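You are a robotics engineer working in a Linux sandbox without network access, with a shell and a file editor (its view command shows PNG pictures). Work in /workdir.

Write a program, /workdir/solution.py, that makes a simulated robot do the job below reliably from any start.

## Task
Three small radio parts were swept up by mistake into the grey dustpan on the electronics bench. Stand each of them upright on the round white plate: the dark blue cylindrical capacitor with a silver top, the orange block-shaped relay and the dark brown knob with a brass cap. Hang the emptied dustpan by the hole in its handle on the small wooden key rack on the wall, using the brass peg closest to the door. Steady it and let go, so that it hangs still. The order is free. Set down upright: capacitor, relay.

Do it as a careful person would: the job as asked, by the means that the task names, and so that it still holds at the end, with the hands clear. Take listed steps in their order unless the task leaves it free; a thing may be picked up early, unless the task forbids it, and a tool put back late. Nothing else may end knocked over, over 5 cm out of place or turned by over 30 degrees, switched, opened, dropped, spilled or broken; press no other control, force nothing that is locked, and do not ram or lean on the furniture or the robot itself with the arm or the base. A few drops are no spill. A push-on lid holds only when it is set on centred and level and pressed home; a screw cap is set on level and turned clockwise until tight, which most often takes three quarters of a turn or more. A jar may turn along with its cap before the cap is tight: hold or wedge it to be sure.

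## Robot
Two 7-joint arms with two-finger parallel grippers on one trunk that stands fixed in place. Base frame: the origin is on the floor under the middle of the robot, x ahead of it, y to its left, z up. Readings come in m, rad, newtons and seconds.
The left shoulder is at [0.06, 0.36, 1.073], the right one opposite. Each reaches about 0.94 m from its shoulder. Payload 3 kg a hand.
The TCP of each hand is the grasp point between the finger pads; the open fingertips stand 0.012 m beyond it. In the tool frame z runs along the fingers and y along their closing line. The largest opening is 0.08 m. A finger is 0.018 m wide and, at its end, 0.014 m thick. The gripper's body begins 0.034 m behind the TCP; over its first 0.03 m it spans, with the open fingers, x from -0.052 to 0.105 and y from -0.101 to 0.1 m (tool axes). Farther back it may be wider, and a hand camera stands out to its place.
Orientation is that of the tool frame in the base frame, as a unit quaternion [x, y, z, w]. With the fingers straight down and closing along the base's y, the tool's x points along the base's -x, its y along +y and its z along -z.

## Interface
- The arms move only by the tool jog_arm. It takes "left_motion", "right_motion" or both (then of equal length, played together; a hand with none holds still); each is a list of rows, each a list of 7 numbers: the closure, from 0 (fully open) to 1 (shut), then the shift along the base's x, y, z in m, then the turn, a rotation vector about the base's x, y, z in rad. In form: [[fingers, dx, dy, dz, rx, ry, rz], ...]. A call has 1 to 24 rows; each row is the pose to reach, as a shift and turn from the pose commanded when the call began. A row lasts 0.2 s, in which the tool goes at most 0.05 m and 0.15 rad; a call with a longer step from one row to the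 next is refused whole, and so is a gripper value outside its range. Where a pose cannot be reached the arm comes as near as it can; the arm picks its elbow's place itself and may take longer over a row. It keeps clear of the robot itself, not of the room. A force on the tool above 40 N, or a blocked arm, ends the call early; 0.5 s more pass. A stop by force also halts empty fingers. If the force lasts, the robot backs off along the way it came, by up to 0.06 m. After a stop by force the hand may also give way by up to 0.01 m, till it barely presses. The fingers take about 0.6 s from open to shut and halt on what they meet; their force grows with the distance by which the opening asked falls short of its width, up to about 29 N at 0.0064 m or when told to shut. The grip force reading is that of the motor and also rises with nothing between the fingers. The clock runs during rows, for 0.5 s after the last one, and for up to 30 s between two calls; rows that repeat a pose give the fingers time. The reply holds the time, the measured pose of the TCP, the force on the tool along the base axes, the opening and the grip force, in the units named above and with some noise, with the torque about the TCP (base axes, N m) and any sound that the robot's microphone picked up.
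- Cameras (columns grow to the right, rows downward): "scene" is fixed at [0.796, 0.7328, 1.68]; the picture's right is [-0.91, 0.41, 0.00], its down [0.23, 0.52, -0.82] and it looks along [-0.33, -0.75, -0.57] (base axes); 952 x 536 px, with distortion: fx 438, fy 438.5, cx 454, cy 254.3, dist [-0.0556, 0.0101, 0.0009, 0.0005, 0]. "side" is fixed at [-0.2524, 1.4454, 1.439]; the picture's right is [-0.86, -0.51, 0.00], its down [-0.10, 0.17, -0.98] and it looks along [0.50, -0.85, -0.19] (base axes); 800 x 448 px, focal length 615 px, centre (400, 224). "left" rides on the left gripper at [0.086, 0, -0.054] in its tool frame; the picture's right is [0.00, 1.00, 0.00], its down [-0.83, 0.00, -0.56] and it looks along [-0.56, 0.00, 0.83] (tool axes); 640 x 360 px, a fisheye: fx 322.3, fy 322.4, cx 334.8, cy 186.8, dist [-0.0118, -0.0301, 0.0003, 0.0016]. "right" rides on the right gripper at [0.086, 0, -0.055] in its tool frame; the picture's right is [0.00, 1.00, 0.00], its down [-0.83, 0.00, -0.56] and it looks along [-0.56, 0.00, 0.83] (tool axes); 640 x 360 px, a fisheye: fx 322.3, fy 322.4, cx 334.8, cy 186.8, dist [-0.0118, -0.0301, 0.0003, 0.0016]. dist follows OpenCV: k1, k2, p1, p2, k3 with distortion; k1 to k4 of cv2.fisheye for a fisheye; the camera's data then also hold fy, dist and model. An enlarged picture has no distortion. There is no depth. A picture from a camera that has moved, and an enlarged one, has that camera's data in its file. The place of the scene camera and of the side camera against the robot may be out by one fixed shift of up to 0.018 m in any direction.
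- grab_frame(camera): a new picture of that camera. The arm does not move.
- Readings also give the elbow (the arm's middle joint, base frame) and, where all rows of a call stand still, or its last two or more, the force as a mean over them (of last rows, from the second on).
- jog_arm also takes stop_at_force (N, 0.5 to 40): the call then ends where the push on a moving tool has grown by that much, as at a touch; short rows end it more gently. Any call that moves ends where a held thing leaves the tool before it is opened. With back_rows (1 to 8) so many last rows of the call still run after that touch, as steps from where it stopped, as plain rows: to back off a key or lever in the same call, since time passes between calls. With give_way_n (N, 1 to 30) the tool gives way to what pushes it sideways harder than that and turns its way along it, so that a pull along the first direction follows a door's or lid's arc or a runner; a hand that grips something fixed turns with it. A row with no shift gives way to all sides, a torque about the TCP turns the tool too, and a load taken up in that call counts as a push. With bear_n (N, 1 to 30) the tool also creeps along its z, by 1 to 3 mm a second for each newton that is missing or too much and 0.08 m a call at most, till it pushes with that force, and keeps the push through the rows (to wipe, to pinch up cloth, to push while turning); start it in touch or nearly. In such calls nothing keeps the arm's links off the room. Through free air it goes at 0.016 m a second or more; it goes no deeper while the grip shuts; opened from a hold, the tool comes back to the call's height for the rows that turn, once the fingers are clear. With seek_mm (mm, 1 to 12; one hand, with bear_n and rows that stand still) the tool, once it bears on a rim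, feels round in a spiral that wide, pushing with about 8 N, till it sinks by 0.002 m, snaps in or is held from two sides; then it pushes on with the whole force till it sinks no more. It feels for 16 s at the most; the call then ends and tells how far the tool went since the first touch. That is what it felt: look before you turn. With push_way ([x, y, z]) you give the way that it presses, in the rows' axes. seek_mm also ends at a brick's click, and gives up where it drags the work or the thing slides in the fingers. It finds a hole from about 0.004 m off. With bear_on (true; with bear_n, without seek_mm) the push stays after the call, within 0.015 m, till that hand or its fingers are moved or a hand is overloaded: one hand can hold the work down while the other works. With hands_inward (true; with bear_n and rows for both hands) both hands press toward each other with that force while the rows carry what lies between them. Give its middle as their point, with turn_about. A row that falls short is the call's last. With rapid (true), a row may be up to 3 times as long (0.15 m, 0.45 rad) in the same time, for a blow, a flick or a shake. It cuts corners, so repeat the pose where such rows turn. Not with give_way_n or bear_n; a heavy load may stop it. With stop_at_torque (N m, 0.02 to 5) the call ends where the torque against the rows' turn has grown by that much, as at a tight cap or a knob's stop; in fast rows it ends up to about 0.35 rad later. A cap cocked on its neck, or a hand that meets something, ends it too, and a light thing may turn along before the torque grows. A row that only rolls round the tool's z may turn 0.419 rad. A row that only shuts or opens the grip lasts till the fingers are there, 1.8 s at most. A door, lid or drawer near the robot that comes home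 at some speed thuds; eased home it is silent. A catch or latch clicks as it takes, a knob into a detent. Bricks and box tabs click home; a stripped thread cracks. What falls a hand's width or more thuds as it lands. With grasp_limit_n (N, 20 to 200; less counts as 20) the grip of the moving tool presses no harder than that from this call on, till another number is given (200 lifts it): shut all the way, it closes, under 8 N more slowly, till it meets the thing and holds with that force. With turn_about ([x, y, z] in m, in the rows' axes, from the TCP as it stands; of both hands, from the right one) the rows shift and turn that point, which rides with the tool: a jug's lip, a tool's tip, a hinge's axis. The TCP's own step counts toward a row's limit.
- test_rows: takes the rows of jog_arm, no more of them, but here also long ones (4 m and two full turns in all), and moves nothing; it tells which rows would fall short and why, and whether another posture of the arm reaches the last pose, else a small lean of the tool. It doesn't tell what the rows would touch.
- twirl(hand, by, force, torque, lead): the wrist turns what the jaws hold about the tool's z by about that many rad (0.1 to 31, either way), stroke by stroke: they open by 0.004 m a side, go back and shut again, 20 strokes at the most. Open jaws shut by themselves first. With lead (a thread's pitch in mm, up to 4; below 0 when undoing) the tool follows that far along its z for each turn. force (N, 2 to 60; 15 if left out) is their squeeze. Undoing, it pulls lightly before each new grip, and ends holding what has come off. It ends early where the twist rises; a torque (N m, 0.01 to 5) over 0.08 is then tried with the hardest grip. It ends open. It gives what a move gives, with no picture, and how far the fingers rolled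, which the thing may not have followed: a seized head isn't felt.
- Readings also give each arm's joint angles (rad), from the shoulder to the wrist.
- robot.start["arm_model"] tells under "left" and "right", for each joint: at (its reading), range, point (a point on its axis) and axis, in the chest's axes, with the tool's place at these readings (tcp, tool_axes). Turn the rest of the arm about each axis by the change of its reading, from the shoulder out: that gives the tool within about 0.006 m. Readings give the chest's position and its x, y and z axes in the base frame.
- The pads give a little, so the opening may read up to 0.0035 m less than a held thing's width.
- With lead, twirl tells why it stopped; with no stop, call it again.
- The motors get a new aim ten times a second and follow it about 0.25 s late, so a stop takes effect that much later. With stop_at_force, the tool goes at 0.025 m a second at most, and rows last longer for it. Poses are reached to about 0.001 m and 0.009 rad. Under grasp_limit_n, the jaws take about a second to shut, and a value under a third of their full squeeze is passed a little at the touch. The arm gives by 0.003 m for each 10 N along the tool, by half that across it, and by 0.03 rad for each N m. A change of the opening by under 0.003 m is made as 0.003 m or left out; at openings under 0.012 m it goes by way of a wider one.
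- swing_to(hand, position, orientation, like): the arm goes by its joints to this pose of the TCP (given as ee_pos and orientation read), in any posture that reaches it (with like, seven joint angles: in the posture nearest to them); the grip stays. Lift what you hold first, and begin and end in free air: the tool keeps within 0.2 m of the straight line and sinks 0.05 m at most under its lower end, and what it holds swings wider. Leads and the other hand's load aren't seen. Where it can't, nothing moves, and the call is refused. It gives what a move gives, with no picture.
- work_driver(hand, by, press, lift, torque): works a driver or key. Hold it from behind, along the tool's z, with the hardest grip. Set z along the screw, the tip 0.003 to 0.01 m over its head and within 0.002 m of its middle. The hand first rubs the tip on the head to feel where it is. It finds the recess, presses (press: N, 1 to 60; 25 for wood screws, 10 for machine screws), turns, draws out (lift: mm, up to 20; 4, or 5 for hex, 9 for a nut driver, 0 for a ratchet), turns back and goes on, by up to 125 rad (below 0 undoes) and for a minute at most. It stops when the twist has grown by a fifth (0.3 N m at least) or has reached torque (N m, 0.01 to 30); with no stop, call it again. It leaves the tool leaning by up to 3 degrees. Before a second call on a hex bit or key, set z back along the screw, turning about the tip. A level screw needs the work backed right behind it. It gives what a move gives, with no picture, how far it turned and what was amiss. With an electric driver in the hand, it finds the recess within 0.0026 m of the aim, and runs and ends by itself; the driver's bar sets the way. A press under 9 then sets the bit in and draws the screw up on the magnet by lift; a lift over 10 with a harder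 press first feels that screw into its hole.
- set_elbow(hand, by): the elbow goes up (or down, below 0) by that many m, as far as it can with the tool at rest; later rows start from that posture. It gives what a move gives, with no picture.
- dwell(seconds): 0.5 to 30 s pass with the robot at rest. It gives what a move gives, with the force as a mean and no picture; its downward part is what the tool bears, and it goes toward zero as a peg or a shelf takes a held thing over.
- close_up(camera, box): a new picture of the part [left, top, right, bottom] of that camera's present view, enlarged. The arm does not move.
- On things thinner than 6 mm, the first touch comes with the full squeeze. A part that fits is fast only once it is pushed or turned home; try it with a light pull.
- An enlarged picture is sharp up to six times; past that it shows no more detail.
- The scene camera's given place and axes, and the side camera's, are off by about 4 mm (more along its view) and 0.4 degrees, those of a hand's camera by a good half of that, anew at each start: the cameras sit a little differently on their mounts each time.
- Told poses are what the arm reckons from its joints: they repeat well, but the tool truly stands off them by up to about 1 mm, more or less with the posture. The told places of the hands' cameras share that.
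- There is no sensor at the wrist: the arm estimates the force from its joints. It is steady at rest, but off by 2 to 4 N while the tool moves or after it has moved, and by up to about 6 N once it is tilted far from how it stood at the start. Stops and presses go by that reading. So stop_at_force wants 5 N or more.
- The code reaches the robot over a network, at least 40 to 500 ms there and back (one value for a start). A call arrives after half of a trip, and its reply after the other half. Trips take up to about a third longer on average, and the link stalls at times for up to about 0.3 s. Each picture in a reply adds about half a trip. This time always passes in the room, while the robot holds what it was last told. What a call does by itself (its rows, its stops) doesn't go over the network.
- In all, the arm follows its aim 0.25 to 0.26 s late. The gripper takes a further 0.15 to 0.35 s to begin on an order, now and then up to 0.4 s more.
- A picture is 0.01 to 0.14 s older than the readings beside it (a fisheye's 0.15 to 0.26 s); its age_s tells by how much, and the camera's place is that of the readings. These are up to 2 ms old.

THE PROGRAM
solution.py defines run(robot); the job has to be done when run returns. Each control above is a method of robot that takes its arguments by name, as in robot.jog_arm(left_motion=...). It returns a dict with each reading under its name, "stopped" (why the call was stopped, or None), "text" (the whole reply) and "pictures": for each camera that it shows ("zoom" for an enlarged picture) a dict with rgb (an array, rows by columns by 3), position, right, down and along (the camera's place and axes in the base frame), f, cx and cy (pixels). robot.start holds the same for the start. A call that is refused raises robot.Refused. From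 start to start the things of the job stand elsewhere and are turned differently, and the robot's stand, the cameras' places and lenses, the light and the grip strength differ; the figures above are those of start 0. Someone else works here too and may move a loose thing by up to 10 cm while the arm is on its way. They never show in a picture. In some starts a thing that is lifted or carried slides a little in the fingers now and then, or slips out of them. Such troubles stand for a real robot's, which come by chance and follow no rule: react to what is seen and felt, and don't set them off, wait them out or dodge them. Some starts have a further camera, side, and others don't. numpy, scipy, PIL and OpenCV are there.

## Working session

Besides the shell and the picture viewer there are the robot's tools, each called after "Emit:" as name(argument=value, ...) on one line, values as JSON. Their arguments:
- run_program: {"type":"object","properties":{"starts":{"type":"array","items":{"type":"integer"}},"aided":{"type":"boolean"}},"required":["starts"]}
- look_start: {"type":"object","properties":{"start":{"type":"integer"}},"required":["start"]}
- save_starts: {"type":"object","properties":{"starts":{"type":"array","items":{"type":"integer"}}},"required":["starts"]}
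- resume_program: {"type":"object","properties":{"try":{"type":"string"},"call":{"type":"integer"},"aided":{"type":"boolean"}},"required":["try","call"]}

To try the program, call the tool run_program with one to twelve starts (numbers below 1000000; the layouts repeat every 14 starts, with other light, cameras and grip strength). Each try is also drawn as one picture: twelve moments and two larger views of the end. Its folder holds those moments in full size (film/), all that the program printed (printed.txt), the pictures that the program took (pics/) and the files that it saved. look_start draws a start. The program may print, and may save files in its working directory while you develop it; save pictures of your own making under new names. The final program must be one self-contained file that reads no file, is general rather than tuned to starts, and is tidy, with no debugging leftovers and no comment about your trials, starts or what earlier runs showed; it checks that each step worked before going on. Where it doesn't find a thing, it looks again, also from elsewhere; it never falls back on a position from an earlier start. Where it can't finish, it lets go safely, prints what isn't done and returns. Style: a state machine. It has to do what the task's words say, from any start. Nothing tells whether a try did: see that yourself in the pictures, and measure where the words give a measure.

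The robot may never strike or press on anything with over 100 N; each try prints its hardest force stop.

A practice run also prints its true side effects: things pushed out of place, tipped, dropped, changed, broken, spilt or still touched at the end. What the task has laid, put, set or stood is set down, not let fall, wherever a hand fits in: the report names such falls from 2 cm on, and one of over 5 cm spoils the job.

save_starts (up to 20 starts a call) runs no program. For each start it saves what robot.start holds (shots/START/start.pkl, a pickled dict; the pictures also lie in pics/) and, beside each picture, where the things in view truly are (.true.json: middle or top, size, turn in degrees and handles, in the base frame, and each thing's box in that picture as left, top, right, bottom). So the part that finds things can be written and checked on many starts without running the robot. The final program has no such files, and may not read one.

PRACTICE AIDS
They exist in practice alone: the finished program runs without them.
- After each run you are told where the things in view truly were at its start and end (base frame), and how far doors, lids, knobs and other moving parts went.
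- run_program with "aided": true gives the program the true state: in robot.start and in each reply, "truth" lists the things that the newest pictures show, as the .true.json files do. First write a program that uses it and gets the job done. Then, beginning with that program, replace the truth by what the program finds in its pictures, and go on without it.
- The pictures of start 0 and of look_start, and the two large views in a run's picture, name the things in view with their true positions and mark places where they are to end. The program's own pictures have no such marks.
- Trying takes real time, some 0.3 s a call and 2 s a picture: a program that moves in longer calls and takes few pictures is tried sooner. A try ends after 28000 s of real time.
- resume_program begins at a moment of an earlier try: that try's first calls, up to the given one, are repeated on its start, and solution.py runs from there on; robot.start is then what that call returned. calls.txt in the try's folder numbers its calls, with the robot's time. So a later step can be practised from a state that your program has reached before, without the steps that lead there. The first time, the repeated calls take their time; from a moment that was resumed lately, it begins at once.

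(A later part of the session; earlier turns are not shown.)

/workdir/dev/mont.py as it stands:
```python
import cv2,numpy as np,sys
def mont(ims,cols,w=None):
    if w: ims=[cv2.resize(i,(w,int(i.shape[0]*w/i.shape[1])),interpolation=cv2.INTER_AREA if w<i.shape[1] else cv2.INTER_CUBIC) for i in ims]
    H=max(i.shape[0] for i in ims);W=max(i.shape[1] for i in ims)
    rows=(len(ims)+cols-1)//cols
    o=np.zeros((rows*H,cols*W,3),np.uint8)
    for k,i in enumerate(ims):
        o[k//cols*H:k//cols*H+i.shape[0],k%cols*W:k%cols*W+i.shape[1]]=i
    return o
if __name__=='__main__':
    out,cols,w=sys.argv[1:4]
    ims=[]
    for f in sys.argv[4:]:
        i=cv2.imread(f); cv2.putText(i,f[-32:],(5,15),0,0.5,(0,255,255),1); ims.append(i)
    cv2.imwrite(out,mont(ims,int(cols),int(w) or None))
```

```bash
cd /workdir && cat src/10_geom.py src/20_shapes.py src/30_arm.py
```

```text
"""Stand three radio parts from the dustpan on the plate, then hang the dustpan on the key rack.

The job is a state machine (class Job). Every place comes from the hand cameras; the constants
below are only the shapes of the things and of the furniture.
"""
from collections import Counter, namedtuple
from functools import partial
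from itertools import combinations, islice, product, takewhile

import cv2
import numpy as np
from scipy.spatial import ConvexHull
from scipy.spatial.distance import pdist
from scipy.spatial.transform import Rotation

HANDS = ("left", "right")
X, Y, Z = np.eye(3)


# ---------------------------------------------------------------- geometry

def unit(v):
    return v / np.linalg.norm(v, axis=-1, keepdims=True)


def turn(axis, degrees):
    return cv2.Rodrigues(unit(np.asarray(axis, float)) * np.radians(degrees))[0]


def rotvec(matrix):
    return Rotation.from_matrix(matrix).as_rotvec()


def heading(v):
    return np.degrees(np.arctan2(v[1], v[0]))


class Pose:
    """A place p and an orientation R. Calling it carries local points into the outer frame."""

    def __init__(self, p=(0, 0, 0), R=np.eye(3)):
        self.p, self.R = np.array(p, float), np.array(R, float)

    def __call__(self, points):
        return np.asarray(points, float) @ self.R.T + self.p

    def __mul__(self, other):
        return Pose(self(other.p), self.R @ other.R)

    def inverse(self):
        return Pose(-self.p @ self.R, self.R.T)

    def local(self, points):
        return (np.asarray(points, float) - self.p) @ self.R

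    def shifted(self, shift):
        return Pose(self.p + shift, self.R)

    def at_height(self, z):
        return Pose((self.p[0], self.p[1], z), self.R)

    def step_to(self, other):
        """The shift and the rotation vector that lead to the other pose."""
        return np.r_[other.p - self.p, rotvec(other.R @ self.R.T)]

    def stepped(self, step):
        return Pose(self.p + step[:3], cv2.Rodrigues(np.array(step[3:], float))[0] @ self.R)


def line(start, goal, shift, angle):
    """Poses from just after start up to goal, at most shift (m) and angle (rad) apart."""
    step = start.step_to(goal)
    count = int(max(np.linalg.norm(step[:3]) / shift, np.linalg.norm(step[3:]) / angle)) + 1
    return [start.stepped(step * i / count) for i in range(1, count + 1)]


def circle(radius, z=0.0, count=24):
    angles = np.arange(count) * 2 * np.pi / count
    return np.c_[radius * np.cos(angles), radius * np.sin(angles), np.full(count, z)]


def lattice(*axes):
    return np.stack(np.meshgrid(*axes, indexing="ij"), -1).reshape(-1, len(axes))


def fingers_down(yaw, lean=0.0):
    """Tool orientation with the camera looking toward yaw; a lean makes it look more steeply."""
    return turn(Z, yaw) @ turn(Y, 180 + lean)




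def block(x, y, z):
    """A box from its ranges: its centre, then its three half edges."""
    low, high = np.sort([x, y, z]).T
    return np.vstack([(low + high) / 2, np.diag(high - low) / 2])


def placed(pose, boxes):
    boxes = np.reshape(boxes, (-1, 4, 3)) @ pose.R.T
    boxes[:, 0] += pose.p
    return boxes


def corners(box):
    return box[0] + lattice((-1, 1), (-1, 1), (-1, 1)) @ box[1:]


def box_gap(these, those):
    """The least distance between two sets of boxes, by their separating axes."""
    a, b = np.broadcast_arrays(these[:, None], those[None])
    crossed = np.cross(unit(a[:, :, 1:, None]), unit(b[:, :, None, 1:])).reshape(*a.shape[:2], 9, 3)
    axes = unit(np.concatenate([a[:, :, 1:], b[:, :, 1:], crossed + 1e-9], axis=2))
    spans = np.concatenate([a[:, :, :1] - b[:, :, :1], a[:, :, 1:], b[:, :, 1:]], axis=2)
    lengths = np.abs(axes @ spans.swapaxes(2, 3))
    return (2 * lengths[..., 0] - lengths.sum(axis=3)).max(axis=2).min()


def ball_gap(balls, boxes):
    """The least distance between balls (x, y, z, radius) and boxes."""
    local = np.einsum("nmk,mik->nmi", balls[:, None, :3] - boxes[:, 0], unit(boxes[:, 1:]))
    outside = np.maximum(np.abs(local) - np.linalg.norm(boxes[:, 1:], axis=2), 0)
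    return (np.linalg.norm(outside, axis=2) - balls[:, 3:]).min()


def mirrored(points):
    return np.vstack([points, np.multiply(points, (1, -1, 1))])


def tilt(axis):
    """The angle (degrees) between a unit vector and straight up."""
    return np.degrees(np.arccos(np.clip(axis[2], -1, 1)))


# ---------------------------------------------------------------- shapes (m)

# The bench frame has its origin on the floor under the free corner of the bench top;
# x runs along the front edge and y points away from the wall.
BENCH_Z, BENCH_THICKNESS, WALL_Y = 0.86, 0.03, -0.71
FURNITURE = np.array([
    block((0, 2), (WALL_Y, 0), (0, BENCH_Z)),                   # bench
    block((-3, 3), (-2, WALL_Y), (0, 3)),                       # wall
    block((-1.1, -0.15), (-2, WALL_Y + 0.022), (0, 2.1)),       # door and frame
    block((-0.35, -0.29), (-2, WALL_Y + 0.08), (0.92, 0.98)),   # door knob
    block((0.02, 2), (-2, WALL_Y + 0.28), (1.255, 1.29)),       # shelf
    block((0.02, 0.045), (-2, WALL_Y + 0.115), (0, 1.29)),      # shelf's leg
    block((0.56, 2), (-2, WALL_Y + 0.26), (1.29, 1.6)),         # books
    block((0.25, 1), (-2, WALL_Y + 0.365), (0, 1.01)),          # instruments with their controls
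    block((0.29, 1), (-2, WALL_Y + 0.33), (0, 1.1)),            # fan and oscilloscope top
])

# The plate's frame lies in the middle of its rim.
PLATE_RADIUS, WELL_RADIUS, PLATE_RIM_Z, PLATE_WELL_Z = 0.1, 0.068, 0.88, 0.866
PLATE_BOXES = np.vstack([placed(Pose(R=turn(Z, yaw)), [
    block((WELL_RADIUS, PLATE_RADIUS), (-0.027, 0.027), (-0.02, 0)),
    block((0, WELL_RADIUS), (-0.02, 0.02), (-0.02, PLATE_WELL_Z - PLATE_RIM_Z))]) for yaw in range(0, 360, 30)])

# The pan's frame lies under the middle of its back wall, with x toward the lip.
PAN_LENGTH, PAN_HALF, PAN_HEIGHT, PAN_FLOOR = 0.214, 0.1215, 0.0485, 0.0035
LIP_X, HANDLE_TIP_X = 0.171, -0.127
HOLE, HOLE_RADIUS = np.array([-0.1135, 0, 0.052]), 0.0045
PAN_SOLIDS = [
    mirrored([(-0.002, 0.1205, 0), (0, PAN_HALF, PAN_HEIGHT), (0.05, PAN_HALF, PAN_HEIGHT), (PAN_LENGTH, PAN_HALF, 0)]),
    np.vstack([circle(radius, x, 16)[:, ::-1] + (0.042 - 0.089 * x) * Z for x, radius in (
        (0.009, 0.0118), (-0.06, 0.0117), (-0.118, 0.0101), (-0.122, 0.0086), (HANDLE_TIP_X, 0.002))])]
PAN_BOXES = np.vstack([
    [block((0, PAN_LENGTH), (-PAN_HALF, PAN_HALF), (0, PAN_FLOOR)),
     block((-0.002, 0.003), (-PAN_HALF, PAN_HALF), (0, PAN_HEIGHT)),        # back wall
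     block((0, 0.015), (-PAN_HALF, PAN_HALF), (0.04, PAN_HEIGHT)),          # comb
     block((-0.03, 0.01), (-0.012, 0.012), (0.03, 0.056)),                  # handle
     block((HANDLE_TIP_X, -0.03), (-0.012, 0.012), (0.033, 0.063))],
    *(placed(Pose((0, y, 0)), block((0, 0.05), (-0.002, 0.002), (0, PAN_HEIGHT))) for y in (-0.12, 0.12)),
    *(placed(Pose((0.05, y, PAN_HEIGHT), turn(Y, 16)), block((0, 0.16), (-0.002, 0.002), (-0.006, 0)))
      for y in (-0.12, 0.12))])


def handle_grip(lean):
    """The tool's pose on the handle, in the pan's frame. The camera then sees the hole."""
    return Pose((-0.046, 0, 0.046), fingers_down(0, lean))


# The rack's frame lies in the middle of its board's face, with y up and z out of the wall.
# A peg's frame lies in its tip, with z along it.
ON_WALL = np.c_[-X, Z, Y]
RACK_HALF, RACK_HALF_HEIGHT, RACK_THICKNESS = 0.068, 0.027, 0.012
PEG_RADIUS, PEG_LENGTH = 0.0025, 0.05
PEGS = [Pose((x, 0.004, 0.048), turn(X, -12)) for x in (-0.04, 0.04)]
RACK_BOX, RACK_WITH_PEGS = (
    block((-RACK_HALF, RACK_HALF), (-RACK_HALF_HEIGHT, RACK_HALF_HEIGHT), (-RACK_THICKNESS, z)) for z in (0, PEG_LENGTH))

# Edges on the side of an open finger that faces the camera, in the tool frame.
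FINGER_EDGES = [[(0.011, 0.0474, 0.0085), (0.011, 0.0474, -0.006), (0.011, 0.0378, -0.0152)],
                [(0.011, 0.04, 0.0085), (0.011, 0.0524, 0.0085), (0.011, 0.0524, -0.0058), (0.011, 0.0645, -0.0215)]]
# ---------------------------------------------------------------- arm model

HAND_BOXES = np.array([
    block((-0.021, 0.021), (-0.101, 0.101), (-0.05, -0.034)),    # body
    block((-0.032, 0.032), (-0.104, 0.104), (-0.105, -0.05)),
    block((-0.053, -0.03), (-0.045, 0.045), (-0.085, -0.048)),   # box on its back
    block((0.075, 0.107), (-0.016, 0.016), (-0.085, -0.052)),    # camera
    block((0.03, 0.1), (-0.025, 0.025), (-0.125, -0.075)),       # camera's bracket
])


def finger_boxes(opening):
    inner = opening / 2
    return np.array([block((-half, half), (side * inner, side * (inner + thickness)), heights)
                     for half, thickness, heights in ((0.009, 0.015, (-0.01, 0.012)), (0.011, 0.026, (-0.034, -0.01)))
                     for side in (1, -1)])


class Arm:
    """Kinematics of one arm in the base frame."""

    def __init__(self, model, chest):
        self.home = np.array(model["at"])
        self.low, self.high = np.array(model["range"]).T
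        self.points = chest(model["point"])
        self.axes = unit(np.array(model["axis"]) @ chest.R.T)
        self.cross = np.array([np.cross(np.eye(3), axis) for axis in self.axes])
        axes = Rotation.from_matrix(np.array(model["tool_axes"]).T).as_matrix()
        self.tool = chest * Pose(model["tcp"], axes)

    def forward(self, q):
        """The tool's pose, and a point on each joint's axis with that axis."""
        by = (q - self.home)[:, None, None]
        turns = np.eye(3) + np.sin(by) * self.cross + (1 - np.cos(by)) * self.cross @ self.cross
        R, shift = np.eye(3), np.zeros(3)
        points, axes = np.empty((7, 3)), np.empty((7, 3))
        for i in range(7):
            points[i], axes[i] = R @ self.points[i] + shift, R @ self.axes[i]
            R = R @ turns[i]
            shift = points[i] - R @ self.points[i]
        return Pose(shift, R) * self.tool, points, axes

    def jacobian(self, q):
        tool, points, axes = self.forward(q)
        return tool, np.vstack([np.cross(axes, tool.p - points).T, axes.T])

    def solve(self, goal, q, rounds=12):
        """The joint angles near q that reach the goal, or None."""
        for _ in range(rounds):
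            tool, jacobian = self.jacobian(q)
            error = tool.step_to(goal)
            if np.abs(error).max() < 5e-4:
                return q
            step = jacobian.T @ np.linalg.solve(jacobian @ jacobian.T + 1e-4 * np.eye(6), error)
            q = np.clip(q + step / max(1, np.abs(step).max() / 0.4), self.low + 0.03, self.high - 0.03)
        return None

    def swivels(self, q, side):
        """Postures, step by step, as the elbow swings to one side with the tool at rest."""
        tool, way = self.forward(q)[0], side * np.eye(7)[2]
        for _ in range(16):
            idle = np.linalg.svd(self.jacobian(q)[1])[2][-1]
            way = idle * np.sign(idle @ way)
            q = self.solve(tool, q + 0.2 * way)
            if q is None:
                return
            yield q

    def slack(self, q):
        """How far (rad) the posture is from a joint's end or from a stretched elbow."""
        return min((q - self.low).min(), (self.high - q).min(), q[3] - 0.55)

    def balls(self, q):
        """Balls (x, y, z, radius) that cover the arm as far as the hand."""
        tool, points, axes = self.forward(q)
        shoulder, upper, elbow, wrist = points[[1, 2, 3, 5]]
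        forearm = wrist + axes[4] * ((elbow - wrist) @ axes[4])
        centres = np.vstack([shoulder - np.outer((0.2, 0.1), Z),
                             np.linspace(shoulder, upper, 4), np.linspace(forearm, wrist, 6),
                             elbow + np.outer((-0.045, 0.045), axes[3]),
                             wrist + np.outer((-0.05, 0.05), axes[5]),
                             tool([(0, 0, -0.125), (0, 0, -0.18), (0, 0, -0.235), (0.045, 0, -0.125)])])
        return np.c_[centres, [0.075] * 6 + [0.065] * 8 + [0.06] * 2 + [0.052] * 3 + [0.04]]
```

```bash
cd /workdir && cat src/50_vision.py src/60_find.py src/62_rack.py src/65_parts.py
```

```text
# ---------------------------------------------------------------- pictures

class View:
    """One picture of a hand camera, with its colours as logarithms."""

    def __init__(self, picture, cast=0):
        axes = np.array([picture["right"], picture["down"], picture["along"]]).T
        self.eye = Pose(picture["position"], Rotation.from_matrix(axes).as_matrix())
        self.focal = np.array([picture["f"], picture.get("fy", picture["f"])])
        self.centre = np.array([picture["cx"], picture["cy"]])
        self.lens = picture["dist"] if picture.get("model") == "fisheye" else None
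        rgb = np.asarray(picture["rgb"], np.float32)
        rgb = cv2.GaussianBlur(rgb, None, 1.3 if self.lens is None else 0.7)
        self.tone = (np.log(rgb + 4) - cast).astype(np.float32)
        self.light = self.tone.mean(axis=2)
        self.red, self.yellow = (self.tone[..., i] - self.tone[..., i + 1] for i in (0, 1))
        self.hidden = np.zeros(self.light.shape, np.uint8)
        self.images = {}

    def hide(self, boxes):
        """Leave out what the boxes cover."""
        for box in boxes:
            hull = cv2.convexHull(np.int32(self.pixels(corners(box))))
            cv2.fillConvexPoly(self.hidden, hull, 1)
            cv2.polylines(self.hidden, [hull], True, 1, int(self.focal[0] / 25))

    def image(self, cue):
        """The image that a cue, a function of the view, makes of this view."""
        if cue not in self.images:
            self.images[cue] = cue(self).astype(np.float32)
            self.images[cue][self.hidden > 0] = np.nan
        return self.images[cue]

    def pixels(self, points):
        local = self.eye.local(points)
        off_axis = np.linalg.norm(local[..., :2], axis=-1, keepdims=True) + 1e-9
        angle = np.minimum(np.arctan2(off_axis, local[..., 2:]), 1.4)
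        if self.lens is None:
            radius = np.tan(angle)
        else:
            radius = np.where(angle < 1.1, angle * np.polyval([*self.lens[::-1], 1], angle ** 2), 5)
        return local[..., :2] * radius / off_axis * self.focal + self.centre

    def read(self, cue, points):
        """A cue's values at a grid of points in the room; NaN where they aren't in view."""
        where = self.pixels(points).astype(np.float32)
        return cv2.remap(self.image(cue), where, None, cv2.INTER_LINEAR, borderValue=[np.nan] * 4)


def ramp(values, zero, one):
    return np.clip((values - zero) / (one - zero), 0, 1)


def share(mask):
    return mask / mask.sum()


def within(x, y, x0, x1, y0, y1, grow=0.0):
    return (x > x0 - grow) & (x < x1 + grow) & (y > y0 - grow) & (y < y1 + grow)


def plane_grid(half, cell):
    ticks = np.arange(-round(half / cell), round(half / cell) + 1) * cell
    return lattice(ticks, ticks, [0.0]).reshape(len(ticks), len(ticks), 3)


def search(views, frame, half, cell, stencil, radius, yaws=(0,)):
    """Slide a stencil of weights for some cues over a square in the frame's xy plane.

    Returns the best pose for each yaw, the best of them first."""
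    grid, seen, found = plane_grid(half, cell), {}, []
    for yaw in yaws:
        x, y, _ = np.moveaxis(plane_grid(radius, cell) @ turn(Z, yaw), 2, 0)
        scores = 0
        for cue, weights in stencil(x, y).items():
            if cue not in seen:
                seen[cue] = np.nan_to_num(np.fmin.reduce([view.read(cue, frame(grid)) for view in views]))
            scores += cv2.filter2D(seen[cue], -1, weights, borderType=cv2.BORDER_CONSTANT)
        found.append((scores.max(), frame * Pose(grid.reshape(-1, 3)[scores.argmax()], turn(Z, yaw))))
    return [pose for _, pose in sorted(found, key=lambda entry: -entry[0])]


def along(corners, spacing):
    """Evenly spaced points on a polyline, and its direction at each."""
    sides = np.diff(corners, axis=0)
    ends = np.r_[0, np.cumsum(np.linalg.norm(sides, axis=1))]
    at = np.arange(spacing / 2, ends[-1], spacing)
    side = np.searchsorted(ends, at) - 1
    ways = unit(sides[side])
    return np.asarray(corners)[side] + ways * (at - ends[side])[:, None], ways


def silhouette(solids, spacing):
    """The outline of some convex solids, as a function of the eye's place in their frame."""
    middle = np.vstack(solids).mean(axis=0)

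    def outline(eye):
        ahead = unit(middle - eye)
        right = unit(np.cross(ahead, np.eye(3)[np.abs(ahead).argmin()]))
        screen = np.c_[right, np.cross(right, ahead)]

        def flat(points):
            return (points - eye) @ screen / ((points - eye) @ ahead)[:, None]

        hulls, pieces = [ConvexHull(flat(solid)) for solid in solids], []
        for solid, hull in zip(solids, hulls):
            points, ways = along(solid[np.r_[hull.vertices, hull.vertices[0]]], spacing)
            free = np.ones(len(points), bool)
            for other in hulls:
                if other is not hull:
                    free &= (flat(points) @ other.equations[:, :2].T + other.equations[:, 2]).max(axis=1) > 0
            pieces.append(np.c_[points, ways][free])
        return np.hsplit(np.vstack(pieces), 2)

    return outline


def nearest_edges(view, cue, outline, pose, reach):
    """For points on an outline: their normals, and the distance and contrast of an edge within reach.

    A cue with one channel has to fall from the inside outward; in colour any change counts."""
    points, ways = outline(pose.local(view.eye.p))
    points = pose(points)
    normals = unit(np.cross(ways @ pose.R.T, view.eye.p - points))
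    offsets = np.linspace(-reach, reach, 25)
    pixel = np.linalg.norm(view.eye.p - points, axis=1, keepdims=True) / view.focal[0]
    span = np.maximum(reach / 8, (2.5 if view.lens is None else 1.3) * pixel)
    inner, outer = (view.read(cue, points[:, None] + normals[:, None] * (offsets + side)[..., None])
                    for side in (-span, span))
    fall = np.nan_to_num(inner - outer)
    if fall.ndim == 3:
        fall = np.linalg.norm(fall, axis=2)
    peak = (fall * (1 - 0.5 * (offsets / reach) ** 2)).argmax(axis=1)
    return points, normals, offsets[peak], fall[np.arange(len(peak)), peak]


def fit(views, cue, outline, pose, moves, reaches, contrast):
    """Draw an outline onto the edges that the views show.

    moves holds the steps (shift, rotation vector) by which the pose may change. Returns the
    pose and its support: the share of the outline that lies on an edge of that contrast."""
    for reach in reaches:
        edges = [nearest_edges(view, cue, outline, pose, reach) for view in views]
        points, normals, offsets, fall = map(np.concatenate, zip(*edges))
        strength = ramp(fall, contrast / 3, contrast)
        slopes = np.c_[normals, np.cross(points - pose.p, normals)] @ moves.T
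        damping = 0.002 * slopes.T @ slopes + 1e-9 * np.eye(len(moves))
        misses = offsets
        for scale in (1, 0.5, 0.3, 0.2, 0.2):
            weighted = slopes.T * strength / (1 + (misses / (scale * reach)) ** 2) ** 2
            amounts = np.linalg.solve(weighted @ slopes + damping, weighted @ offsets)
            misses = offsets - slopes @ amounts
        pose = pose.stepped(amounts @ moves)
    return pose, np.mean(strength * ramp(np.abs(misses), 0.6 * reach, 0.15 * reach))


def best_fit(views, cue, outline, guesses, moves, reaches, contrast):
    return max((fit(views, cue, outline, guess, moves, reaches, contrast) for guess in guesses),
               key=lambda found: found[1])


SLIDE, SLIDE_AND_TURN = np.eye(6)[:2], np.eye(6)[[0, 1, 5]]


def tone(view):
    return view.tone


def light(view):
    return view.light - np.percentile(view.light, 70)


def own_moves(pose, which):
    """Some of the six steps along and about a pose's own axes."""
    return np.kron(np.eye(2), pose.R.T)[which]


def wood(view):
    return ramp(view.red + view.yellow, 0.08, 0.36) * ramp(view.yellow, 0.05, 0.14)


def pale_wood(view):
    return view.image(wood) * ramp(view.yellow - view.red, -0.08, 0)


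def grey(view):
    return 0.5 - view.image(wood)


def white(view):
    return view.image(light) + view.image(grey)


def grey_shade(view):
    return (1 - view.image(wood)) * np.clip(view.light - np.median(view.light), -0.4, 0.4)


# ---------------------------------------------------------------- finding things

def colour_cast(picture):
    """The tint of the picture's bright grey things."""
    view = View(picture)
    bright = view.tone[view.light > np.percentile(view.light, 65)]
    warmth = bright[:, 0] - bright[:, 2]
    neutral = bright[warmth <= np.percentile(warmth, 40)]
    return np.median(neutral - neutral.mean(axis=1, keepdims=True), axis=0)


def mount_offset(view, tool):
    """How far the camera sits off its given place (tool axes), told by the open fingers."""
    edges = np.concatenate([along(np.multiply(edge, (1, side, 1)), 0.001)
                            for edge in FINGER_EDGES for side in (1, -1)], axis=1)
    across = np.arange(-3, 4) * 0.002
    guesses = [tool.shifted(view.eye.R @ shift) for shift in lattice(across, across, (-0.005, 0, 0.005))]
    pose, support = best_fit([view], tone, lambda eye: edges, guesses, np.eye(6)[:3], (0.002, 0.0015, 0.001), 0.25)
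    return (tool.p - pose.p) @ tool.R, support


def find_bench(views):
    """The bench frame, from the two edges of the wooden top that meet at its free corner."""
    def stencil(x, y):
        top = within(x, y, 0, 0.8, -0.5, 0)
        rim = top & ((x < 0.04) | (y > -0.04))
        beside = within(x, y, -0.05, 0.8, -0.5, 0.05) & ~top
        return {pale_wood: share(rim) - share(beside) - share(within(x, y, -0.3, 0, -0.4, 0))}

    def outline(eye):
        heights = BENCH_Z - BENCH_THICKNESS * np.array([eye[1] > 0, eye[0] < 0])
        front = along(np.array([(0.7, 0, 0), (0, 0, 0)]) + heights[0] * Z, 0.01)
        end = along(np.array([(0, 0, 0), (0, -0.5, 0)]) + heights[1] * Z, 0.01)
        return np.concatenate([front, end], axis=1)

    guesses = search(views, Pose((0.4, 0, BENCH_Z)), 1.1, 0.0125, stencil, 0.82, range(0, 360, 4))
    guesses = [pose.at_height(0) for pose in guesses[:12]]
    return max((best_fit([view], pale_wood, outline, guesses, SLIDE_AND_TURN, (0.04, 0.03, 0.02, 0.01), 0.3)
                for view in views), key=lambda found: found[1])


def find_plate(view, bench):
    def stencil(x, y):
        radius = np.hypot(x, y)
        return {white: share(radius < PLATE_RADIUS - 0.005) - share(abs(radius - PLATE_RADIUS - 0.012) < 0.008)}

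    guesses = search([view], bench * Pose((0.15, -0.35, PLATE_RIM_Z)), 0.4, 0.005, stencil, 0.125)
    outline = silhouette([circle(PLATE_RADIUS, count=72)], 0.008)
    return best_fit([view], white, outline, guesses, SLIDE, (0.015, 0.008, 0.006), 0.4)


def find_pan(view, bench):
    def stencil(x, y):
        tray, lip = (within(x, y, x0, x1, -PAN_HALF, PAN_HALF) for x0, x1 in ((0, LIP_X), (LIP_X, PAN_LENGTH)))
        whole = tray | lip | within(x, y, HANDLE_TIP_X, 0, -0.02, 0.02)
        around = within(x, y, 0, PAN_LENGTH, -PAN_HALF, PAN_HALF, 0.035) & ~whole
        return {grey: share(whole) - share(around), grey_shade: share(tray & (x > 0.1)) - share(lip)}

    frame = bench * Pose((0.15, -0.25, BENCH_Z + 0.01))
    guesses = search([view], frame, 0.45, 0.0075, stencil, 0.3, range(0, 360, 5))
    guesses = [pose.at_height(BENCH_Z) for pose in guesses[:4]]
    outline = silhouette(PAN_SOLIDS, 0.006)
    return best_fit([view], grey, outline, guesses, SLIDE_AND_TURN, (0.03, 0.02, 0.012, 0.008, 0.006), 0.4)


def dark_wood(view):
    return ramp(view.red, 0.12, 0.3)


def gleam(view):
    return ramp(view.yellow - view.red, 0, 0.7)


def find_rack(view, bench):
    def stencil(x, y):
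        board, wider = (within(x, y, -RACK_HALF, RACK_HALF, -RACK_HALF_HEIGHT, RACK_HALF_HEIGHT, grow)
                        for grow in (0, 0.012))
        return {dark_wood: share(board) - share(wider & ~board)}

    wall = bench * Pose((0, WALL_Y + RACK_THICKNESS, 1.35), ON_WALL)
    guesses = search([view], wall, 0.4, 0.004, stencil, 0.09)
    outline = silhouette([corners(RACK_BOX)], 0.004)
    return best_fit([view], dark_wood, outline, guesses, own_moves(wall, [0, 1]), (0.012, 0.008, 0.006), 0.5)


def peg_by_door(view, rack):
    """Of the rack's pegs, the one on the side where the wall gives way to the wooden door."""
    def door_share(peg):
        beside = plane_grid(0.03, 0.005) + (np.sign(peg.p[0]) * (RACK_HALF + 0.07), 0.04, 0)
        return np.nan_to_num(view.read(dark_wood, rack(beside))).mean()

    return rack * max(PEGS, key=door_share)


def refit_peg(views, peg, spread):
    """The peg's pose near the given one. Only two views or more can tell its distance."""
    outline = silhouette([circle(PEG_RADIUS)], 0.0005)
    moves = own_moves(peg, [0, 1, 2] if len(views) > 1 else [0, 1])
    ticks = np.arange(-spread, spread + 1e-4, 0.003)
    guesses = [peg.stepped(amounts @ moves) for amounts in lattice(*[ticks] * len(moves))]
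    return best_fit(views, gleam, outline, guesses, moves, (0.0025, 0.0015, 0.0012), 0.3)


def pan_from_behind(eye):
    """The outline of the pan's handle and back wall, all that the hand which holds it sees."""
    pieces = [np.hstack(silhouette([solid], spacing)(eye)) for solid, spacing in zip(PAN_SOLIDS, (0.004, 0.0012))]
    return np.hsplit(np.vstack([piece[piece[:, 0] < end] for piece, end in zip(pieces, (0, -0.065))]), 2)


def refit_held_pan(view, tool, pan):
    """The pose of the pan in the fingers, where it may have swung or slid."""
    guesses = [tool * Pose(R=turn(Y, swing)) * tool.inverse() * pan * Pose(slide * X)
               for swing, slide in product(range(-16, 33, 8), (-0.008, 0, 0.008, 0.016))]
    moves = own_moves(tool, [0, 1, 2, 4])
    pan = best_fit([view], tone, pan_from_behind, guesses, moves, (0.008, 0.005, 0.003, 0.002, 0.0015), 0.25)[0]
    return fit([view], tone, pan_from_behind, pan, np.eye(6), (0.003, 0.002, 0.0015), 0.25)


def blue(view):
    return ramp(view.red + view.yellow, -0.08, -0.25)


def orange(view):
    return ramp(view.red, 0.33, 0.42) * ramp(view.yellow, 0.35, 0.5)


def brass(view):
    return ramp(view.yellow - view.red, 0.25, 0.4) * ramp(view.red, 0.4, 0.3)


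def rusty(view):
    return ramp(view.red, 0.08, 0.18) * ramp(view.red - view.yellow, -0.07, 0.02) * ramp(view.red, 0.7, 0.6)


def brown(view):
    return np.maximum(rusty(view) * ramp(light(view), -0.2, -0.5) * (1 - orange(view)), brass(view))


def warm(view):
    return np.maximum.reduce([rusty(view), orange(view), brass(view)])


# A part's frame lies in its middle, with z up when it stands upright. Its colour tells it from
# the other parts, its body from the ground; rests are the ways in which it can lie.
class Kind:
    def __init__(self, name, colour, body, solids, rests):
        self.name, self.colour, self.body, self.solids, self.rests = name, colour, body, solids, rests
        self.points = np.vstack(solids)
        self.box = block(*zip(self.points.min(axis=0), self.points.max(axis=0)))


CAPACITOR = Kind("capacitor", blue, blue,
                 [np.r_[circle(0.0095, -0.0125), circle(0.0095, 0.0115), circle(0.0082, 0.013)]],
                 [turn(X, 0), turn(X, 90), turn(X, 180)])
RELAY = Kind("relay", orange, warm,
             [lattice((-0.0139, 0.0139), (-0.0099, 0.0099), (-0.0109, 0.0109))],
             [turn(X, 0), turn(X, 90), turn(Y, 90), turn(X, 180)])
KNOB = Kind("knob", brown, warm,
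            [np.r_[circle(0.0128, -0.008), circle(0.0128, -0.006)], np.r_[circle(0.008, -0.006), circle(0.008, 0.0075)]],
            [turn(X, 0), turn(X, 110), turn(X, 180)])


def spot_part(kind, views, frame, half, allowed=lambda points: 1):
    """The place on a level plane where the views show a spot of the part's colour, or None."""
    grid = frame(plane_grid(half, 0.002))
    seen = np.array([view.read(kind.colour, grid) for view in views])
    colour = (np.nansum(seen, axis=0) / np.maximum(np.isfinite(seen).sum(axis=0), 1)).astype(np.float32)
    scores = (cv2.GaussianBlur(colour, None, 4) - 1.5 * cv2.GaussianBlur(colour, None, 12)) * allowed(grid)
    log('   spot', kind.name, grid.reshape(-1, 3)[scores.argmax()], round(scores.max(), 2))  #DBG
    return grid.reshape(-1, 3)[scores.argmax()] if scores.max() > 0.04 else None


def end_face(kind, view, pose, end):
    """Whether the top (end 1) or bottom (-1) face bears the top's mark: -1 to 1, 0 if unseen."""
    facing = ramp(end * pose.R[:, 2] @ unit(view.eye.p - pose.p), 0.2, 0.45)
    size = (0.01, 0.0045, 0) if kind is RELAY else (0.004, 0.004, 0)
    patch = pose(plane_grid(1, 0.05) * size + end * kind.solids[-1][:, 2].max() * Z)
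    shade = view.read(light, patch)
    if kind is KNOB or np.isnan(shade).any():
        return 0.0
    if kind is RELAY:
        strokes = cv2.morphologyEx(shade, cv2.MORPH_CLOSE, np.ones((13, 25))) - shade > 0.15
        printed = ramp(strokes.mean(), 0.03, 0.12)
        return facing * (printed - (1 - printed) * view.read(orange, patch).mean())
    across = Pose(pose.p, view.eye.R)(plane_grid(0.012, 0.001))
    sleeve = view.read(tone, across)[view.read(blue, across) > 0.5]
    brighter = np.median(view.read(tone, patch)[..., 0]) - np.median(sleeve[:, 0]) if len(sleeve) else 0
    silver = ramp(brighter, 0.15, 0.45) * (1 - view.read(blue, patch).mean())
    glare = ramp(np.median(shade), 0.2, 0.4)
    return facing * (1 - glare) * (2 * silver - 1)


def refit_part(kind, views, pose):
    outline = silhouette(kind.solids, 0.0015)
    moves = SLIDE if kind is not RELAY and abs(pose.R[2, 2]) > 0.99 else SLIDE_AND_TURN
    pose = fit(views, kind.body, outline, pose, moves, (0.01, 0.006), 0.5)[0]
    level, support = fit(views, tone, outline, pose, moves, (0.004, 0.0025, 0.002), 0.25)
    leaning, better = fit(views, tone, outline, level, np.eye(6)[[0, 1, 3, 4]], (0.0025, 0.002, 0.002), 0.25)
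    better -= np.linalg.norm(level.step_to(leaning)[3:]) * 1.5
    return (leaning, better) if better > support else (level, support)


def read_part(kind, views, place, floor):
    """The likeliest pose of a part that rests near the place, its support and its lead over others."""
    found = []
    for rest in kind.rests:
        middle = (*place[:2], floor - (kind.points @ rest[2]).min())
        span = 360 if abs(rest[2, 2]) < 0.99 else 180 if kind is RELAY else 1
        for yaw in range(0, span, 30):
            pose, support = refit_part(kind, views, Pose(middle, turn(Z, yaw) @ rest))
            marks = sum(end_face(kind, view, pose, 1) - max(0, end_face(kind, view, pose, -1)) for view in views)
            found.append((support + 0.4 * np.clip(marks, -1, 1), support, pose))
    score, support, pose = max(found, key=lambda entry: entry[0])
    rival = max(entry[0] for entry in found if entry[2].R[:, 2] @ pose.R[:, 2] < 0.8)
    return pose, support, score - rival
```

```bash
cd /workdir && cat dev/wrap.py dev/build.sh dev/data.py dev/pics.py; ls runs | tail -15; cut -c1-170 runs/013_start27/log.txt | grep -v "way left" | head -150
```

```text
import time, pickle, traceback
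np.set_printoptions(precision=3,suppress=True,linewidth=200)
_log=open('log.txt','w',buffering=1); _T={}; _out=[]; _state=['',0]
def log(*a):
    if a[0]=='STATE': _state[0]=' '.join(map(str,a[1:3])); a+=('call',_state[1])
    print(*a,file=_log)
_N={'capacitor':'capacitor','relay':'relay','knob':'spare knob'}
def keep(hand,p):
    p=dict(p); p.update(truth=dict(_T),tool=(hand.pose.p,hand.pose.R),hand=hand.name,cast=hand.cast,offset=hand.offset,width=hand.width,state=_state[0],joints=hand.joints); _out.append(p); log('   pic',len(_out)-1)
def check(job):
    o=[]
    for part,pose in job.poses.items():
        t=_T.get(_N[part.name])
        if t: o+=[part.name,np.round((pose.p-t['centre'])*1e3),t['tilt']]
    if o: log('   check',*o)
def peg_error(peg):
    t=_T.get('right key peg')
    if not t: return peg.p
    B=turn(Z,round((t['yaw']+180)/45)*45); return np.round(B.T@(peg.p-t['top']-B@[0,0.0245,0.001])*1e3,1)
class _Spy:
    def __init__(s,r): s.r=r; s.start=r.start; s.Refused=r.Refused; s.see(r.start); s.n=0
    def see(s,r):
        for t in r.get('truth',[]):
            if t['name'] not in ('capacitor','relay','spare knob','side plate','dustpan','right key peg'): continue
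            o=_T.get(t['name'])
            if o and 'centre' in t and (np.linalg.norm(np.subtract(o['centre'],t['centre']))>0.0025): log('      moved',t['name'],t['centre'],t['yaw'],t['tilt'])
            _T[t['name']]=t
    def __getattr__(s,n):
        def f(**k):
            r=getattr(s.r,n)(**k); s.n+=1; _state[1]=s.n; s.see(r)
            if r.get('stopped'): log('   STOP call',s.n,r['stopped'][:70])
            for l in r['text'].split('\n'):
                if 'sound' in l or 'thud' in l: log('   SOUND',l)
            return r
        return f
_run=run
def run(robot):
    try: _run(_Spy(robot))
    except Exception: log(traceback.format_exc()); print(traceback.format_exc()[-600:])
    finally: pickle.dump(_out,open('out.pkl','wb'))
#!/bin/bash
cd /workdir
if [ "$1" = final ]; then cat src/*.py | grep -v '#DBG' > solution.py; else cat src/*.py dev/wrap.py $1 > solution.py; fi
python -m py_compile solution.py; python -m pyflakes solution.py 2>/dev/null; wc -l solution.py
import pickle,glob,json,sys,time,os
sys.path.insert(0,'/workdir/dev')
from mont import mont
log=keep=check=peg_error=lambda *a:None
for f in sorted(glob.glob('/workdir/src/*.py')): exec(compile(open(f).read(),f,'exec'))
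np.set_printoptions(precision=3,suppress=True,linewidth=200)
def true_bench(T):
    yaw=T['right key peg']['yaw']+180; B=turn(Z,round(yaw/45)*45)
    return Pose(np.array(T['right key peg']['top'])*[1,1,0]+B@[0.11,0.674,0],B)
def true_pan(T):
    B=turn(Z,T['dustpan']['yaw']); return Pose(np.array(T['dustpan']['centre']),B).shifted(-0.043*B[:,0]).at_height(BENCH_Z)
def shot(s):
    d=pickle.load(open(f'/workdir/shots/{s}/start.pkl','rb')); th={}
    for f in glob.glob(f'/workdir/shots/{s}/pics/*.true.json'):
        for t in json.load(open(f))['things']: th[t['name']]=t
    return d,th
def run_data(r): return pickle.load(open(f'/workdir/runs/{r}/out.pkl','rb'))
def err(a,b): 
    e=b.inverse()*a; return np.round([e.p[0]*1e3,e.p[1]*1e3,heading(e.R[:,0])],1)
def bgr(p): return np.ascontiguousarray(p['rgb'][...,::-1])
def dots(im,v,P,col=(0,255,0),r=1):
    for q in v.pixels(P): cv2.circle(im,(int(q[0]*8),int(q[1]*8)),int(r*8),col,-1,cv2.LINE_AA,3)
def draw(im,v,outline,pose,col=(0,255,0),r=1): dots(im,v,pose(outline(pose.local(v.eye.p))[0]),col,r)
def label(im,t): cv2.putText(im,t,(5,22),0,0.7,(0,255,255),2); return im
def show(ims,cols,w=None): cv2.imwrite('/workdir/view/a.png',mont(ims,cols,w))
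R6=['005_start0']+[f'006_start{s}' for s in (1,2,3,4,5,6,7,8,9,10,12,13)]
R9=[f'009_start{s}' for s in (1,2,11,12,15,19)]
def tool_of(d,h): return Pose(d[h+'_ee_pos'],Rotation.from_quat(d[h+'_orientation']).as_matrix())
_c=pickle.load(open('/tmp/calib.pkl','rb')) if os.path.exists('/tmp/calib.pkl') else {}
def calib(s,h):
    if (s,h) not in _c:
        d,T=shot(s); p=d['pictures'][h]; _c[s,h]=(colour_cast(p),mount_offset(View(p),tool_of(d,h))[0]); pickle.dump(_c,open('/tmp/calib.pkl','wb'))
    return _c[s,h]
def cview(r,p,h=None):
    s=int(r.split('start')[1]); h=h or ('right' if s%14==4 else 'left'); w,e=calib(s,h)
    v=View(p,w); v.eye.p+=p['tool'][1]@e; return v
def pics(r): return pickle.load(open('/workdir/runs/'+r.replace('_','_start')+'/out.pkl','rb'))
def pview(p):
    v=View(p,p['cast']); t=Pose(*p['tool']); v.eye=v.eye.shifted(t.R@p['offset']); v.hide(placed(t,finger_boxes(p['width']))); return v
class Mock:
    """kinematic stand-in for planning tests"""
    class Refused(Exception): pass
    def __init__(s,d): s.start=d; s.r=dict(d); s.arms={h:Arm(d['arm_model'][h],Pose(d['chest position'],np.array(d['chest axes']).T)) for h in HANDS}; s.n=0
    def put(s,h,q):
        t=s.arms[h].forward(q)[0]; s.r.update({h+'_joint angles':q,h+'_ee_pos':t.p,h+'_orientation':Rotation.from_matrix(t.R).as_quat()})
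    def jog_arm(s,**k):
        s.n+=1
        for h in HANDS:
            if h+'_motion' in k:
                q=np.array(s.r[h+'_joint angles']); t0=s.arms[h].forward(q)[0]
                for row in k[h+'_motion']:
                    q2=s.arms[h].solve(t0.stepped(np.array(row[1:])),q); q=q if q2 is None else q2
                s.put(h,q); s.r[h+'_gripper_width']=0.08*(1-row[0]); s.r['time_s']+=0.2*len(k[h+'_motion'])+0.5
        s.r['stopped']=None; return dict(s.r)
    def swing_to(s,hand,position,orientation,like): s.put(hand,np.array(like)); return dict(s.r)
def mock_job(s):
    d,T=shot(s); Hand.calibrate=lambda *a:None; m=Mock(d); j=Job(m); j.find_bench()
    j.pan=true_pan(T); j.plate=Pose(T['side plate']['centre']).at_height(PLATE_RIM_Z)
    j.rig.obstacles.update(pan=placed(j.pan,PAN_BOXES),plate=placed(j.plate,PLATE_BOXES))
    for n,k in (('relay',RELAY),('spare knob',KNOB),('capacitor',CAPACITOR)): j.note(k,Pose(T[n]['centre'],turn(Z,T[n]['yaw'])))
    return j,T
import pickle,sys,cv2,numpy as np
sys.path.insert(0,'/workdir/dev')
from mont import mont
cols,w=int(sys.argv[1]),int(sys.argv[2])
ims=[]
for a in sys.argv[3:]:
    r,ns=a.split(':'); d=pickle.load(open('/workdir/runs/'+r.replace('_','_start')+'/out.pkl','rb'))
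    for n in ns.split(','):
        p=d[int(n)]; i=np.ascontiguousarray(p['rgb'][...,::-1]); cv2.putText(i,f"{r}:{n} {p['state']}",(5,20),0,0.7,(0,255,255),2); ims.append(i)
if any(i.shape[0]==360 for i in ims): ims=[i if i.shape[0]==360 else cv2.copyMakeBorder(cv2.resize(i,(360,360),interpolation=cv2.INTER_AREA),0,0,140,140,0) for i in ims]
cv2.imwrite('/workdir/view/a.png',mont(ims,cols,w))
012_start0
012_start3
012_start4
013_start20
013_start21
013_start22
013_start23
013_start24
013_start25
013_start26
013_start27
013_start28
013_start29
013_start30
013_start31
calibrate left [ 0.909 -0.94   2.772] 0.86
   pic 0
calibrate right [ 0.004  0.886 -2.335] 0.73
   pic 1
STATE find_bench None 0.0 1 call 0
   pic 2
   pic 3
   bench 0.99
STATE survey None 0.0 2 call 0
   way right 0 3 4 1 0.025 [ 0.658 -0.712 -0.174  1.752 -0.13   2.09   0.461]
   pic 4
   plate, pan 1.0 0.74
   pic 5
   plate, pan 1.0 0.76
   spot relay [0.599 0.414 0.875] 0.31
   spot knob [0.542 0.386 0.875] 0.23
   spot capacitor [0.583 0.229 0.875] 0.06
   check relay [-1. -2. -1.] 4 knob [-2. -3.  3.] 0 capacitor [  67. -103.   -1.] 0
STATE inspect relay 12.9 3 call 5
   pic 6
   spot relay [0.603 0.414 0.875] 0.5
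   read relay [-80] [0.601 0.415 0.874] 9 0.74 0.39
   check relay [ 1. -1. -2.] 4 knob [-2. -3.  3.] 0 capacitor [  67. -103.   -1.] 0
STATE pick relay 16.8 3 call 7
   grip -1 (np.float64(0.04679769196010679), np.float64(0.0054999999999998765), 0) 2 8
   pic 7
   still there 0.77
   width 0.0279
      moved relay [0.599, 0.416, 0.939] 134.0 4
STATE carry relay 33.2 4 call 13
      moved relay [0.633, 0.142, 0.922] 75.0 4
   pic 8
   plate again [ 2.788 -1.666  0.   ] 0.63
STATE set_down relay 37.9 4 call 15
      moved relay [0.633, 0.142, 0.904] 75.0 4
      moved relay [0.633, 0.142, 0.888] 75.0 4
      moved relay [0.633, 0.142, 0.878] 75.0 4
   STOP call 18 stopped in row 14 (left hand): the force on the tool changed by as muc
   touch [ 0.195  0.147 -4.   ] [ 0.3 -2.7  1.2] stopped in row 14 (left hand): the force on the tool changed by as much as was asked; the commanded pose now lies on the 
STATE inspect relay 51.8 4 call 21
   pic 9
   spot relay [0.638 0.143 0.879] 0.51
   read relay [-20] [0.633 0.142 0.877] 0 0.78 0.46
   check knob [-2. -3.  3.] 0 capacitor [  67. -103.   -1.] 0 relay [-0.  0. -0.] 0
STATE inspect knob 54.7 4 call 23
   pic 10
   spot knob [0.542 0.39  0.875] 0.38
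   read knob [-80] [0.545 0.388 0.871] 0 0.97 0.23
   check knob [ 1. -1. -1.] 0 capacitor [  67. -103.   -1.] 0 relay [-0.  0. -0.] 0
STATE pick knob 59.2 5 call 25
   grip -22 (np.float64(0.04141283533822298), np.float64(0.0054999999999998765), 0) 2 8
   pic 11
   still there 0.84
   width 0.0163
      moved spare knob [0.545, 0.389, 0.934] 135.0 1
STATE carry knob 74.6 5 call 31
      moved spare knob [0.673, 0.09, 0.914] -173.0 1
   pic 12
   plate again [ 1.244 -1.464  0.   ] 0.68
STATE set_down knob 79.2 5 call 33
      moved spare knob [0.673, 0.091, 0.896] -173.0 1
      moved spare knob [0.673, 0.091, 0.88] -173.0 1
      moved spare knob [0.673, 0.091, 0.874] -173.0 0
   STOP call 36 stopped in row 11 (left hand): the force on the tool changed by as muc
   touch [0.403 0.234 0.   ] [-0.5 -1.7  2.8] stopped in row 11 (left hand): the force on the tool changed by as much as was asked; the commanded pose now lies on the row
STATE inspect knob 92.4 5 call 39
   pic 13
   spot knob [0.673 0.09  0.874] 0.36
   read knob [-20] [0.673 0.09  0.874] 0 0.96 0.27
   check capacitor [  67. -103.   -1.] 0 relay [-0.  0. -0.] 0 knob [-0. -1.  0.] 0
STATE inspect capacitor 95.8 5 call 41
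   pic 14
   spot capacitor [0.591 0.217 0.875] 0.13
   read capacitor [-80] [0.599 0.212 0.869] 90 0.5 0.01
   pic 15
   spot capacitor [0.599 0.21  0.869] 0.01
TROUBLE the capacitor isn't where it seemed to be
STATE back_off capacitor 105.6 6 call 45
STATE survey capacitor 107.9 6 call 46
   way right 0 3 4 1 0.025 [ 0.644 -0.71  -0.168  1.752 -0.126  2.089  0.454]
   pic 16
   plate, pan 1.0 0.74
   pic 17
   plate, pan 1.0 0.73
   spot relay [0.636 0.14  0.875] 0.5
   spot knob [0.669 0.094 0.875] 0.26
   spot capacitor [0.585 0.23  0.875] 0.06
   check relay [-0.  0. -0.] 0 knob [-0. -1.  0.] 0 capacitor [  69. -102.   -1.] 0
STATE inspect capacitor 123.9 7 call 52
   pic 18
   spot capacitor [0.591 0.216 0.875] 0.12
   read capacitor [-80] [0.596 0.209 0.869] 90 0.5 0.0
   pic 19
   spot capacitor [0.634 0.269 0.869] 0.04
TROUBLE the capacitor isn't where it seemed to be
STATE back_off capacitor 133.2 7 call 56
STATE survey capacitor 135.5 7 call 57
   way right 0 3 4 1 0.025 [ 0.644 -0.71  -0.168  1.752 -0.126  2.089  0.453]
   pic 20
   plate, pan 1.0 0.75
   pic 21
   plate, pan 1.0 0.74
   spot relay [0.636 0.14  0.875] 0.5
   spot knob [0.668 0.096 0.875] 0.28
   spot capacitor [0.586 0.231 0.875] 0.05
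   check relay [-0.  0. -0.] 0 knob [-0. -1.  0.] 0 capacitor [  70. -101.   -1.] 0
STATE inspect capacitor 151.3 8 call 63
   pic 22
   spot capacitor [0.59  0.215 0.875] 0.12
   read capacitor [-80] [0.596 0.209 0.869] 90 0.48 0.01
   pic 23
   spot capacitor [0.636 0.269 0.869] 0.04
TROUBLE the capacitor isn't where it seemed to be
STATE back_off capacitor 160.6 8 call 67
STATE survey capacitor 162.9 8 call 68
   way right 0 3 4 1 0.025 [ 0.643 -0.71  -0.167  1.752 -0.125  2.089  0.453]
   pic 24
   plate, pan 1.0 0.75
   pic 25
   plate, pan 1.0 0.77
   spot relay [0.637 0.141 0.875] 0.5
   spot knob [0.668 0.096 0.875] 0.28
   spot capacitor [0.583 0.229 0.875] 0.06
   check relay [-0.  0. -0.] 0 knob [-0. -1.  0.] 0 capacitor [  67. -103.   -1.] 0
STATE inspect capacitor 178.7 9 call 74
   pic 26
   spot capacitor [0.593 0.217 0.875] 0.13
   read capacitor [-80] [0.597 0.21  0.869] 90 0.52 0.03
   pic 27
   spot capacitor [0.633 0.27  0.869] 0.02
TROUBLE the capacitor isn't where it seemed to be
STATE back_off capacitor 187.9 9 call 78
STATE survey capacitor 190.2 9 call 79
   way right 0 3 4 1 0.025 [ 0.642 -0.71  -0.167  1.752 -0.125  2.089  0.452]
   pic 28
   plate, pan 1.0 0.73
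   pic 29
   plate, pan 1.0 0.72
   spot relay [0.636 0.14  0.875] 0.5
   spot knob [0.668 0.096 0.875] 0.26
   spot capacitor [0.582 0.227 0.875] 0.06
   check relay [-0.  0. -0.] 0 knob [-0. -1.  0.] 0 capacitor [  66. -105.   -1.] 0
STATE inspect capacitor 206.1 10 call 85
   pic 30
   spot capacitor [0.592 0.217 0.875] 0.13
   read capacitor [-80] [0.597 0.211 0.869] 90 0.5 0.0
   pic 31
   spot capacitor [0.599 0.211 0.869] 0.01
TROUBLE the capacitor isn't where it seemed to be
STATE back_off capacitor 215.4 10 call 89
```

```bash
cd /workdir && python dev/pics.py 2 800 013_27:4,5,14,15; grep -n "spot capacitor\|read capacitor\|moved capacitor\|TROUBLE\|STOP" runs/013_start27/log.txt | tail -62 | cut -c1-140 | head -45
```

```text
370:   read capacitor [-80] [0.521 0.49  0.873] 90 0.44 0.15
373:   spot capacitor [0.477 0.43  0.873] 0.08
374:   read capacitor [-80, -170] [0.473 0.436 0.873] 90 0.22 0.08
377:   spot capacitor [0.473 0.376 0.873] 0.04
378:   read capacitor [-80, -170, 70] [0.466 0.376 0.873] 90 0.06 0.01
381:   spot capacitor [0.502 0.338 0.873] 0.04
382:TROUBLE the capacitor isn't where it seemed to be
394:   spot capacitor [0.409 0.394 0.875] 0.06
401:   spot capacitor [0.469 0.334 0.875] 0.06
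402:   read capacitor [-80] [0.47  0.332 0.873] 90 0.41 0.27
405:   spot capacitor [0.514 0.336 0.873] 0.11
406:   read capacitor [-80, -170] [0.516 0.331 0.876] 0 0.39 0.5
409:   spot capacitor [0.514 0.335 0.876] 0.1
410:   read capacitor [-80, -170, 100] [0.516 0.331 0.876] 0 0.54 0.39
413:   spot capacitor [0.518 0.335 0.876] 0.09
414:   read capacitor [-80, -170, 100, -20] [0.516 0.331 0.876] 0 0.49 0.49
424:      moved capacitor [0.515, 0.332, 0.938] 135.0 1
427:      moved capacitor [0.562, 0.252, 0.873] 154.0 90
428:   STOP call 223 stopped in row 8 (left hand): the held thing left the tool; the comman
429:TROUBLE the left hand was stopped: stopped in row 8 (left hand): the held thing left the tool; the commanded pose is now the measured on
441:   spot capacitor [0.563 0.251 0.875] 0.28
446:   spot capacitor [0.559 0.253 0.875] 0.21
447:   read capacitor [-80] [0.562 0.252 0.873] 90 0.71 0.02
450:   spot capacitor [0.564 0.252 0.873] 0.16
451:   read capacitor [-80, -170] [0.562 0.251 0.873] 90 0.74 0.29
454:TROUBLE there is no way to take the capacitor
466:   spot capacitor [0.563 0.251 0.875] 0.27
471:   spot capacitor [0.562 0.253 0.873] 0.22
472:   read capacitor [-80] [0.562 0.252 0.873] 90 0.74 0.02
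475:   spot capacitor [0.562 0.252 0.873] 0.16
476:   read capacitor [-80, -170] [0.562 0.251 0.873] 90 0.74 0.28
479:TROUBLE there is no way to take the capacitor
491:   spot capacitor [0.563 0.251 0.875] 0.28
496:   spot capacitor [0.56  0.253 0.873] 0.21
497:   read capacitor [-80] [0.562 0.252 0.873] 90 0.75 0.04
500:   spot capacitor [0.562 0.252 0.873] 0.16
501:   read capacitor [-80, -170] [0.562 0.251 0.873] 90 0.7 0.25
504:TROUBLE there is no way to take the capacitor
516:   spot capacitor [0.563 0.251 0.875] 0.29
521:   spot capacitor [0.562 0.253 0.873] 0.22
522:   read capacitor [-80] [0.562 0.252 0.873] 90 0.76 0.02
525:   spot capacitor [0.562 0.252 0.873] 0.16
526:   read capacitor [-80, -170] [0.562 0.251 0.873] 90 0.71 0.26
529:TROUBLE there is no way to take the capacitor
541:   spot capacitor [0.563 0.251 0.875] 0.29
```

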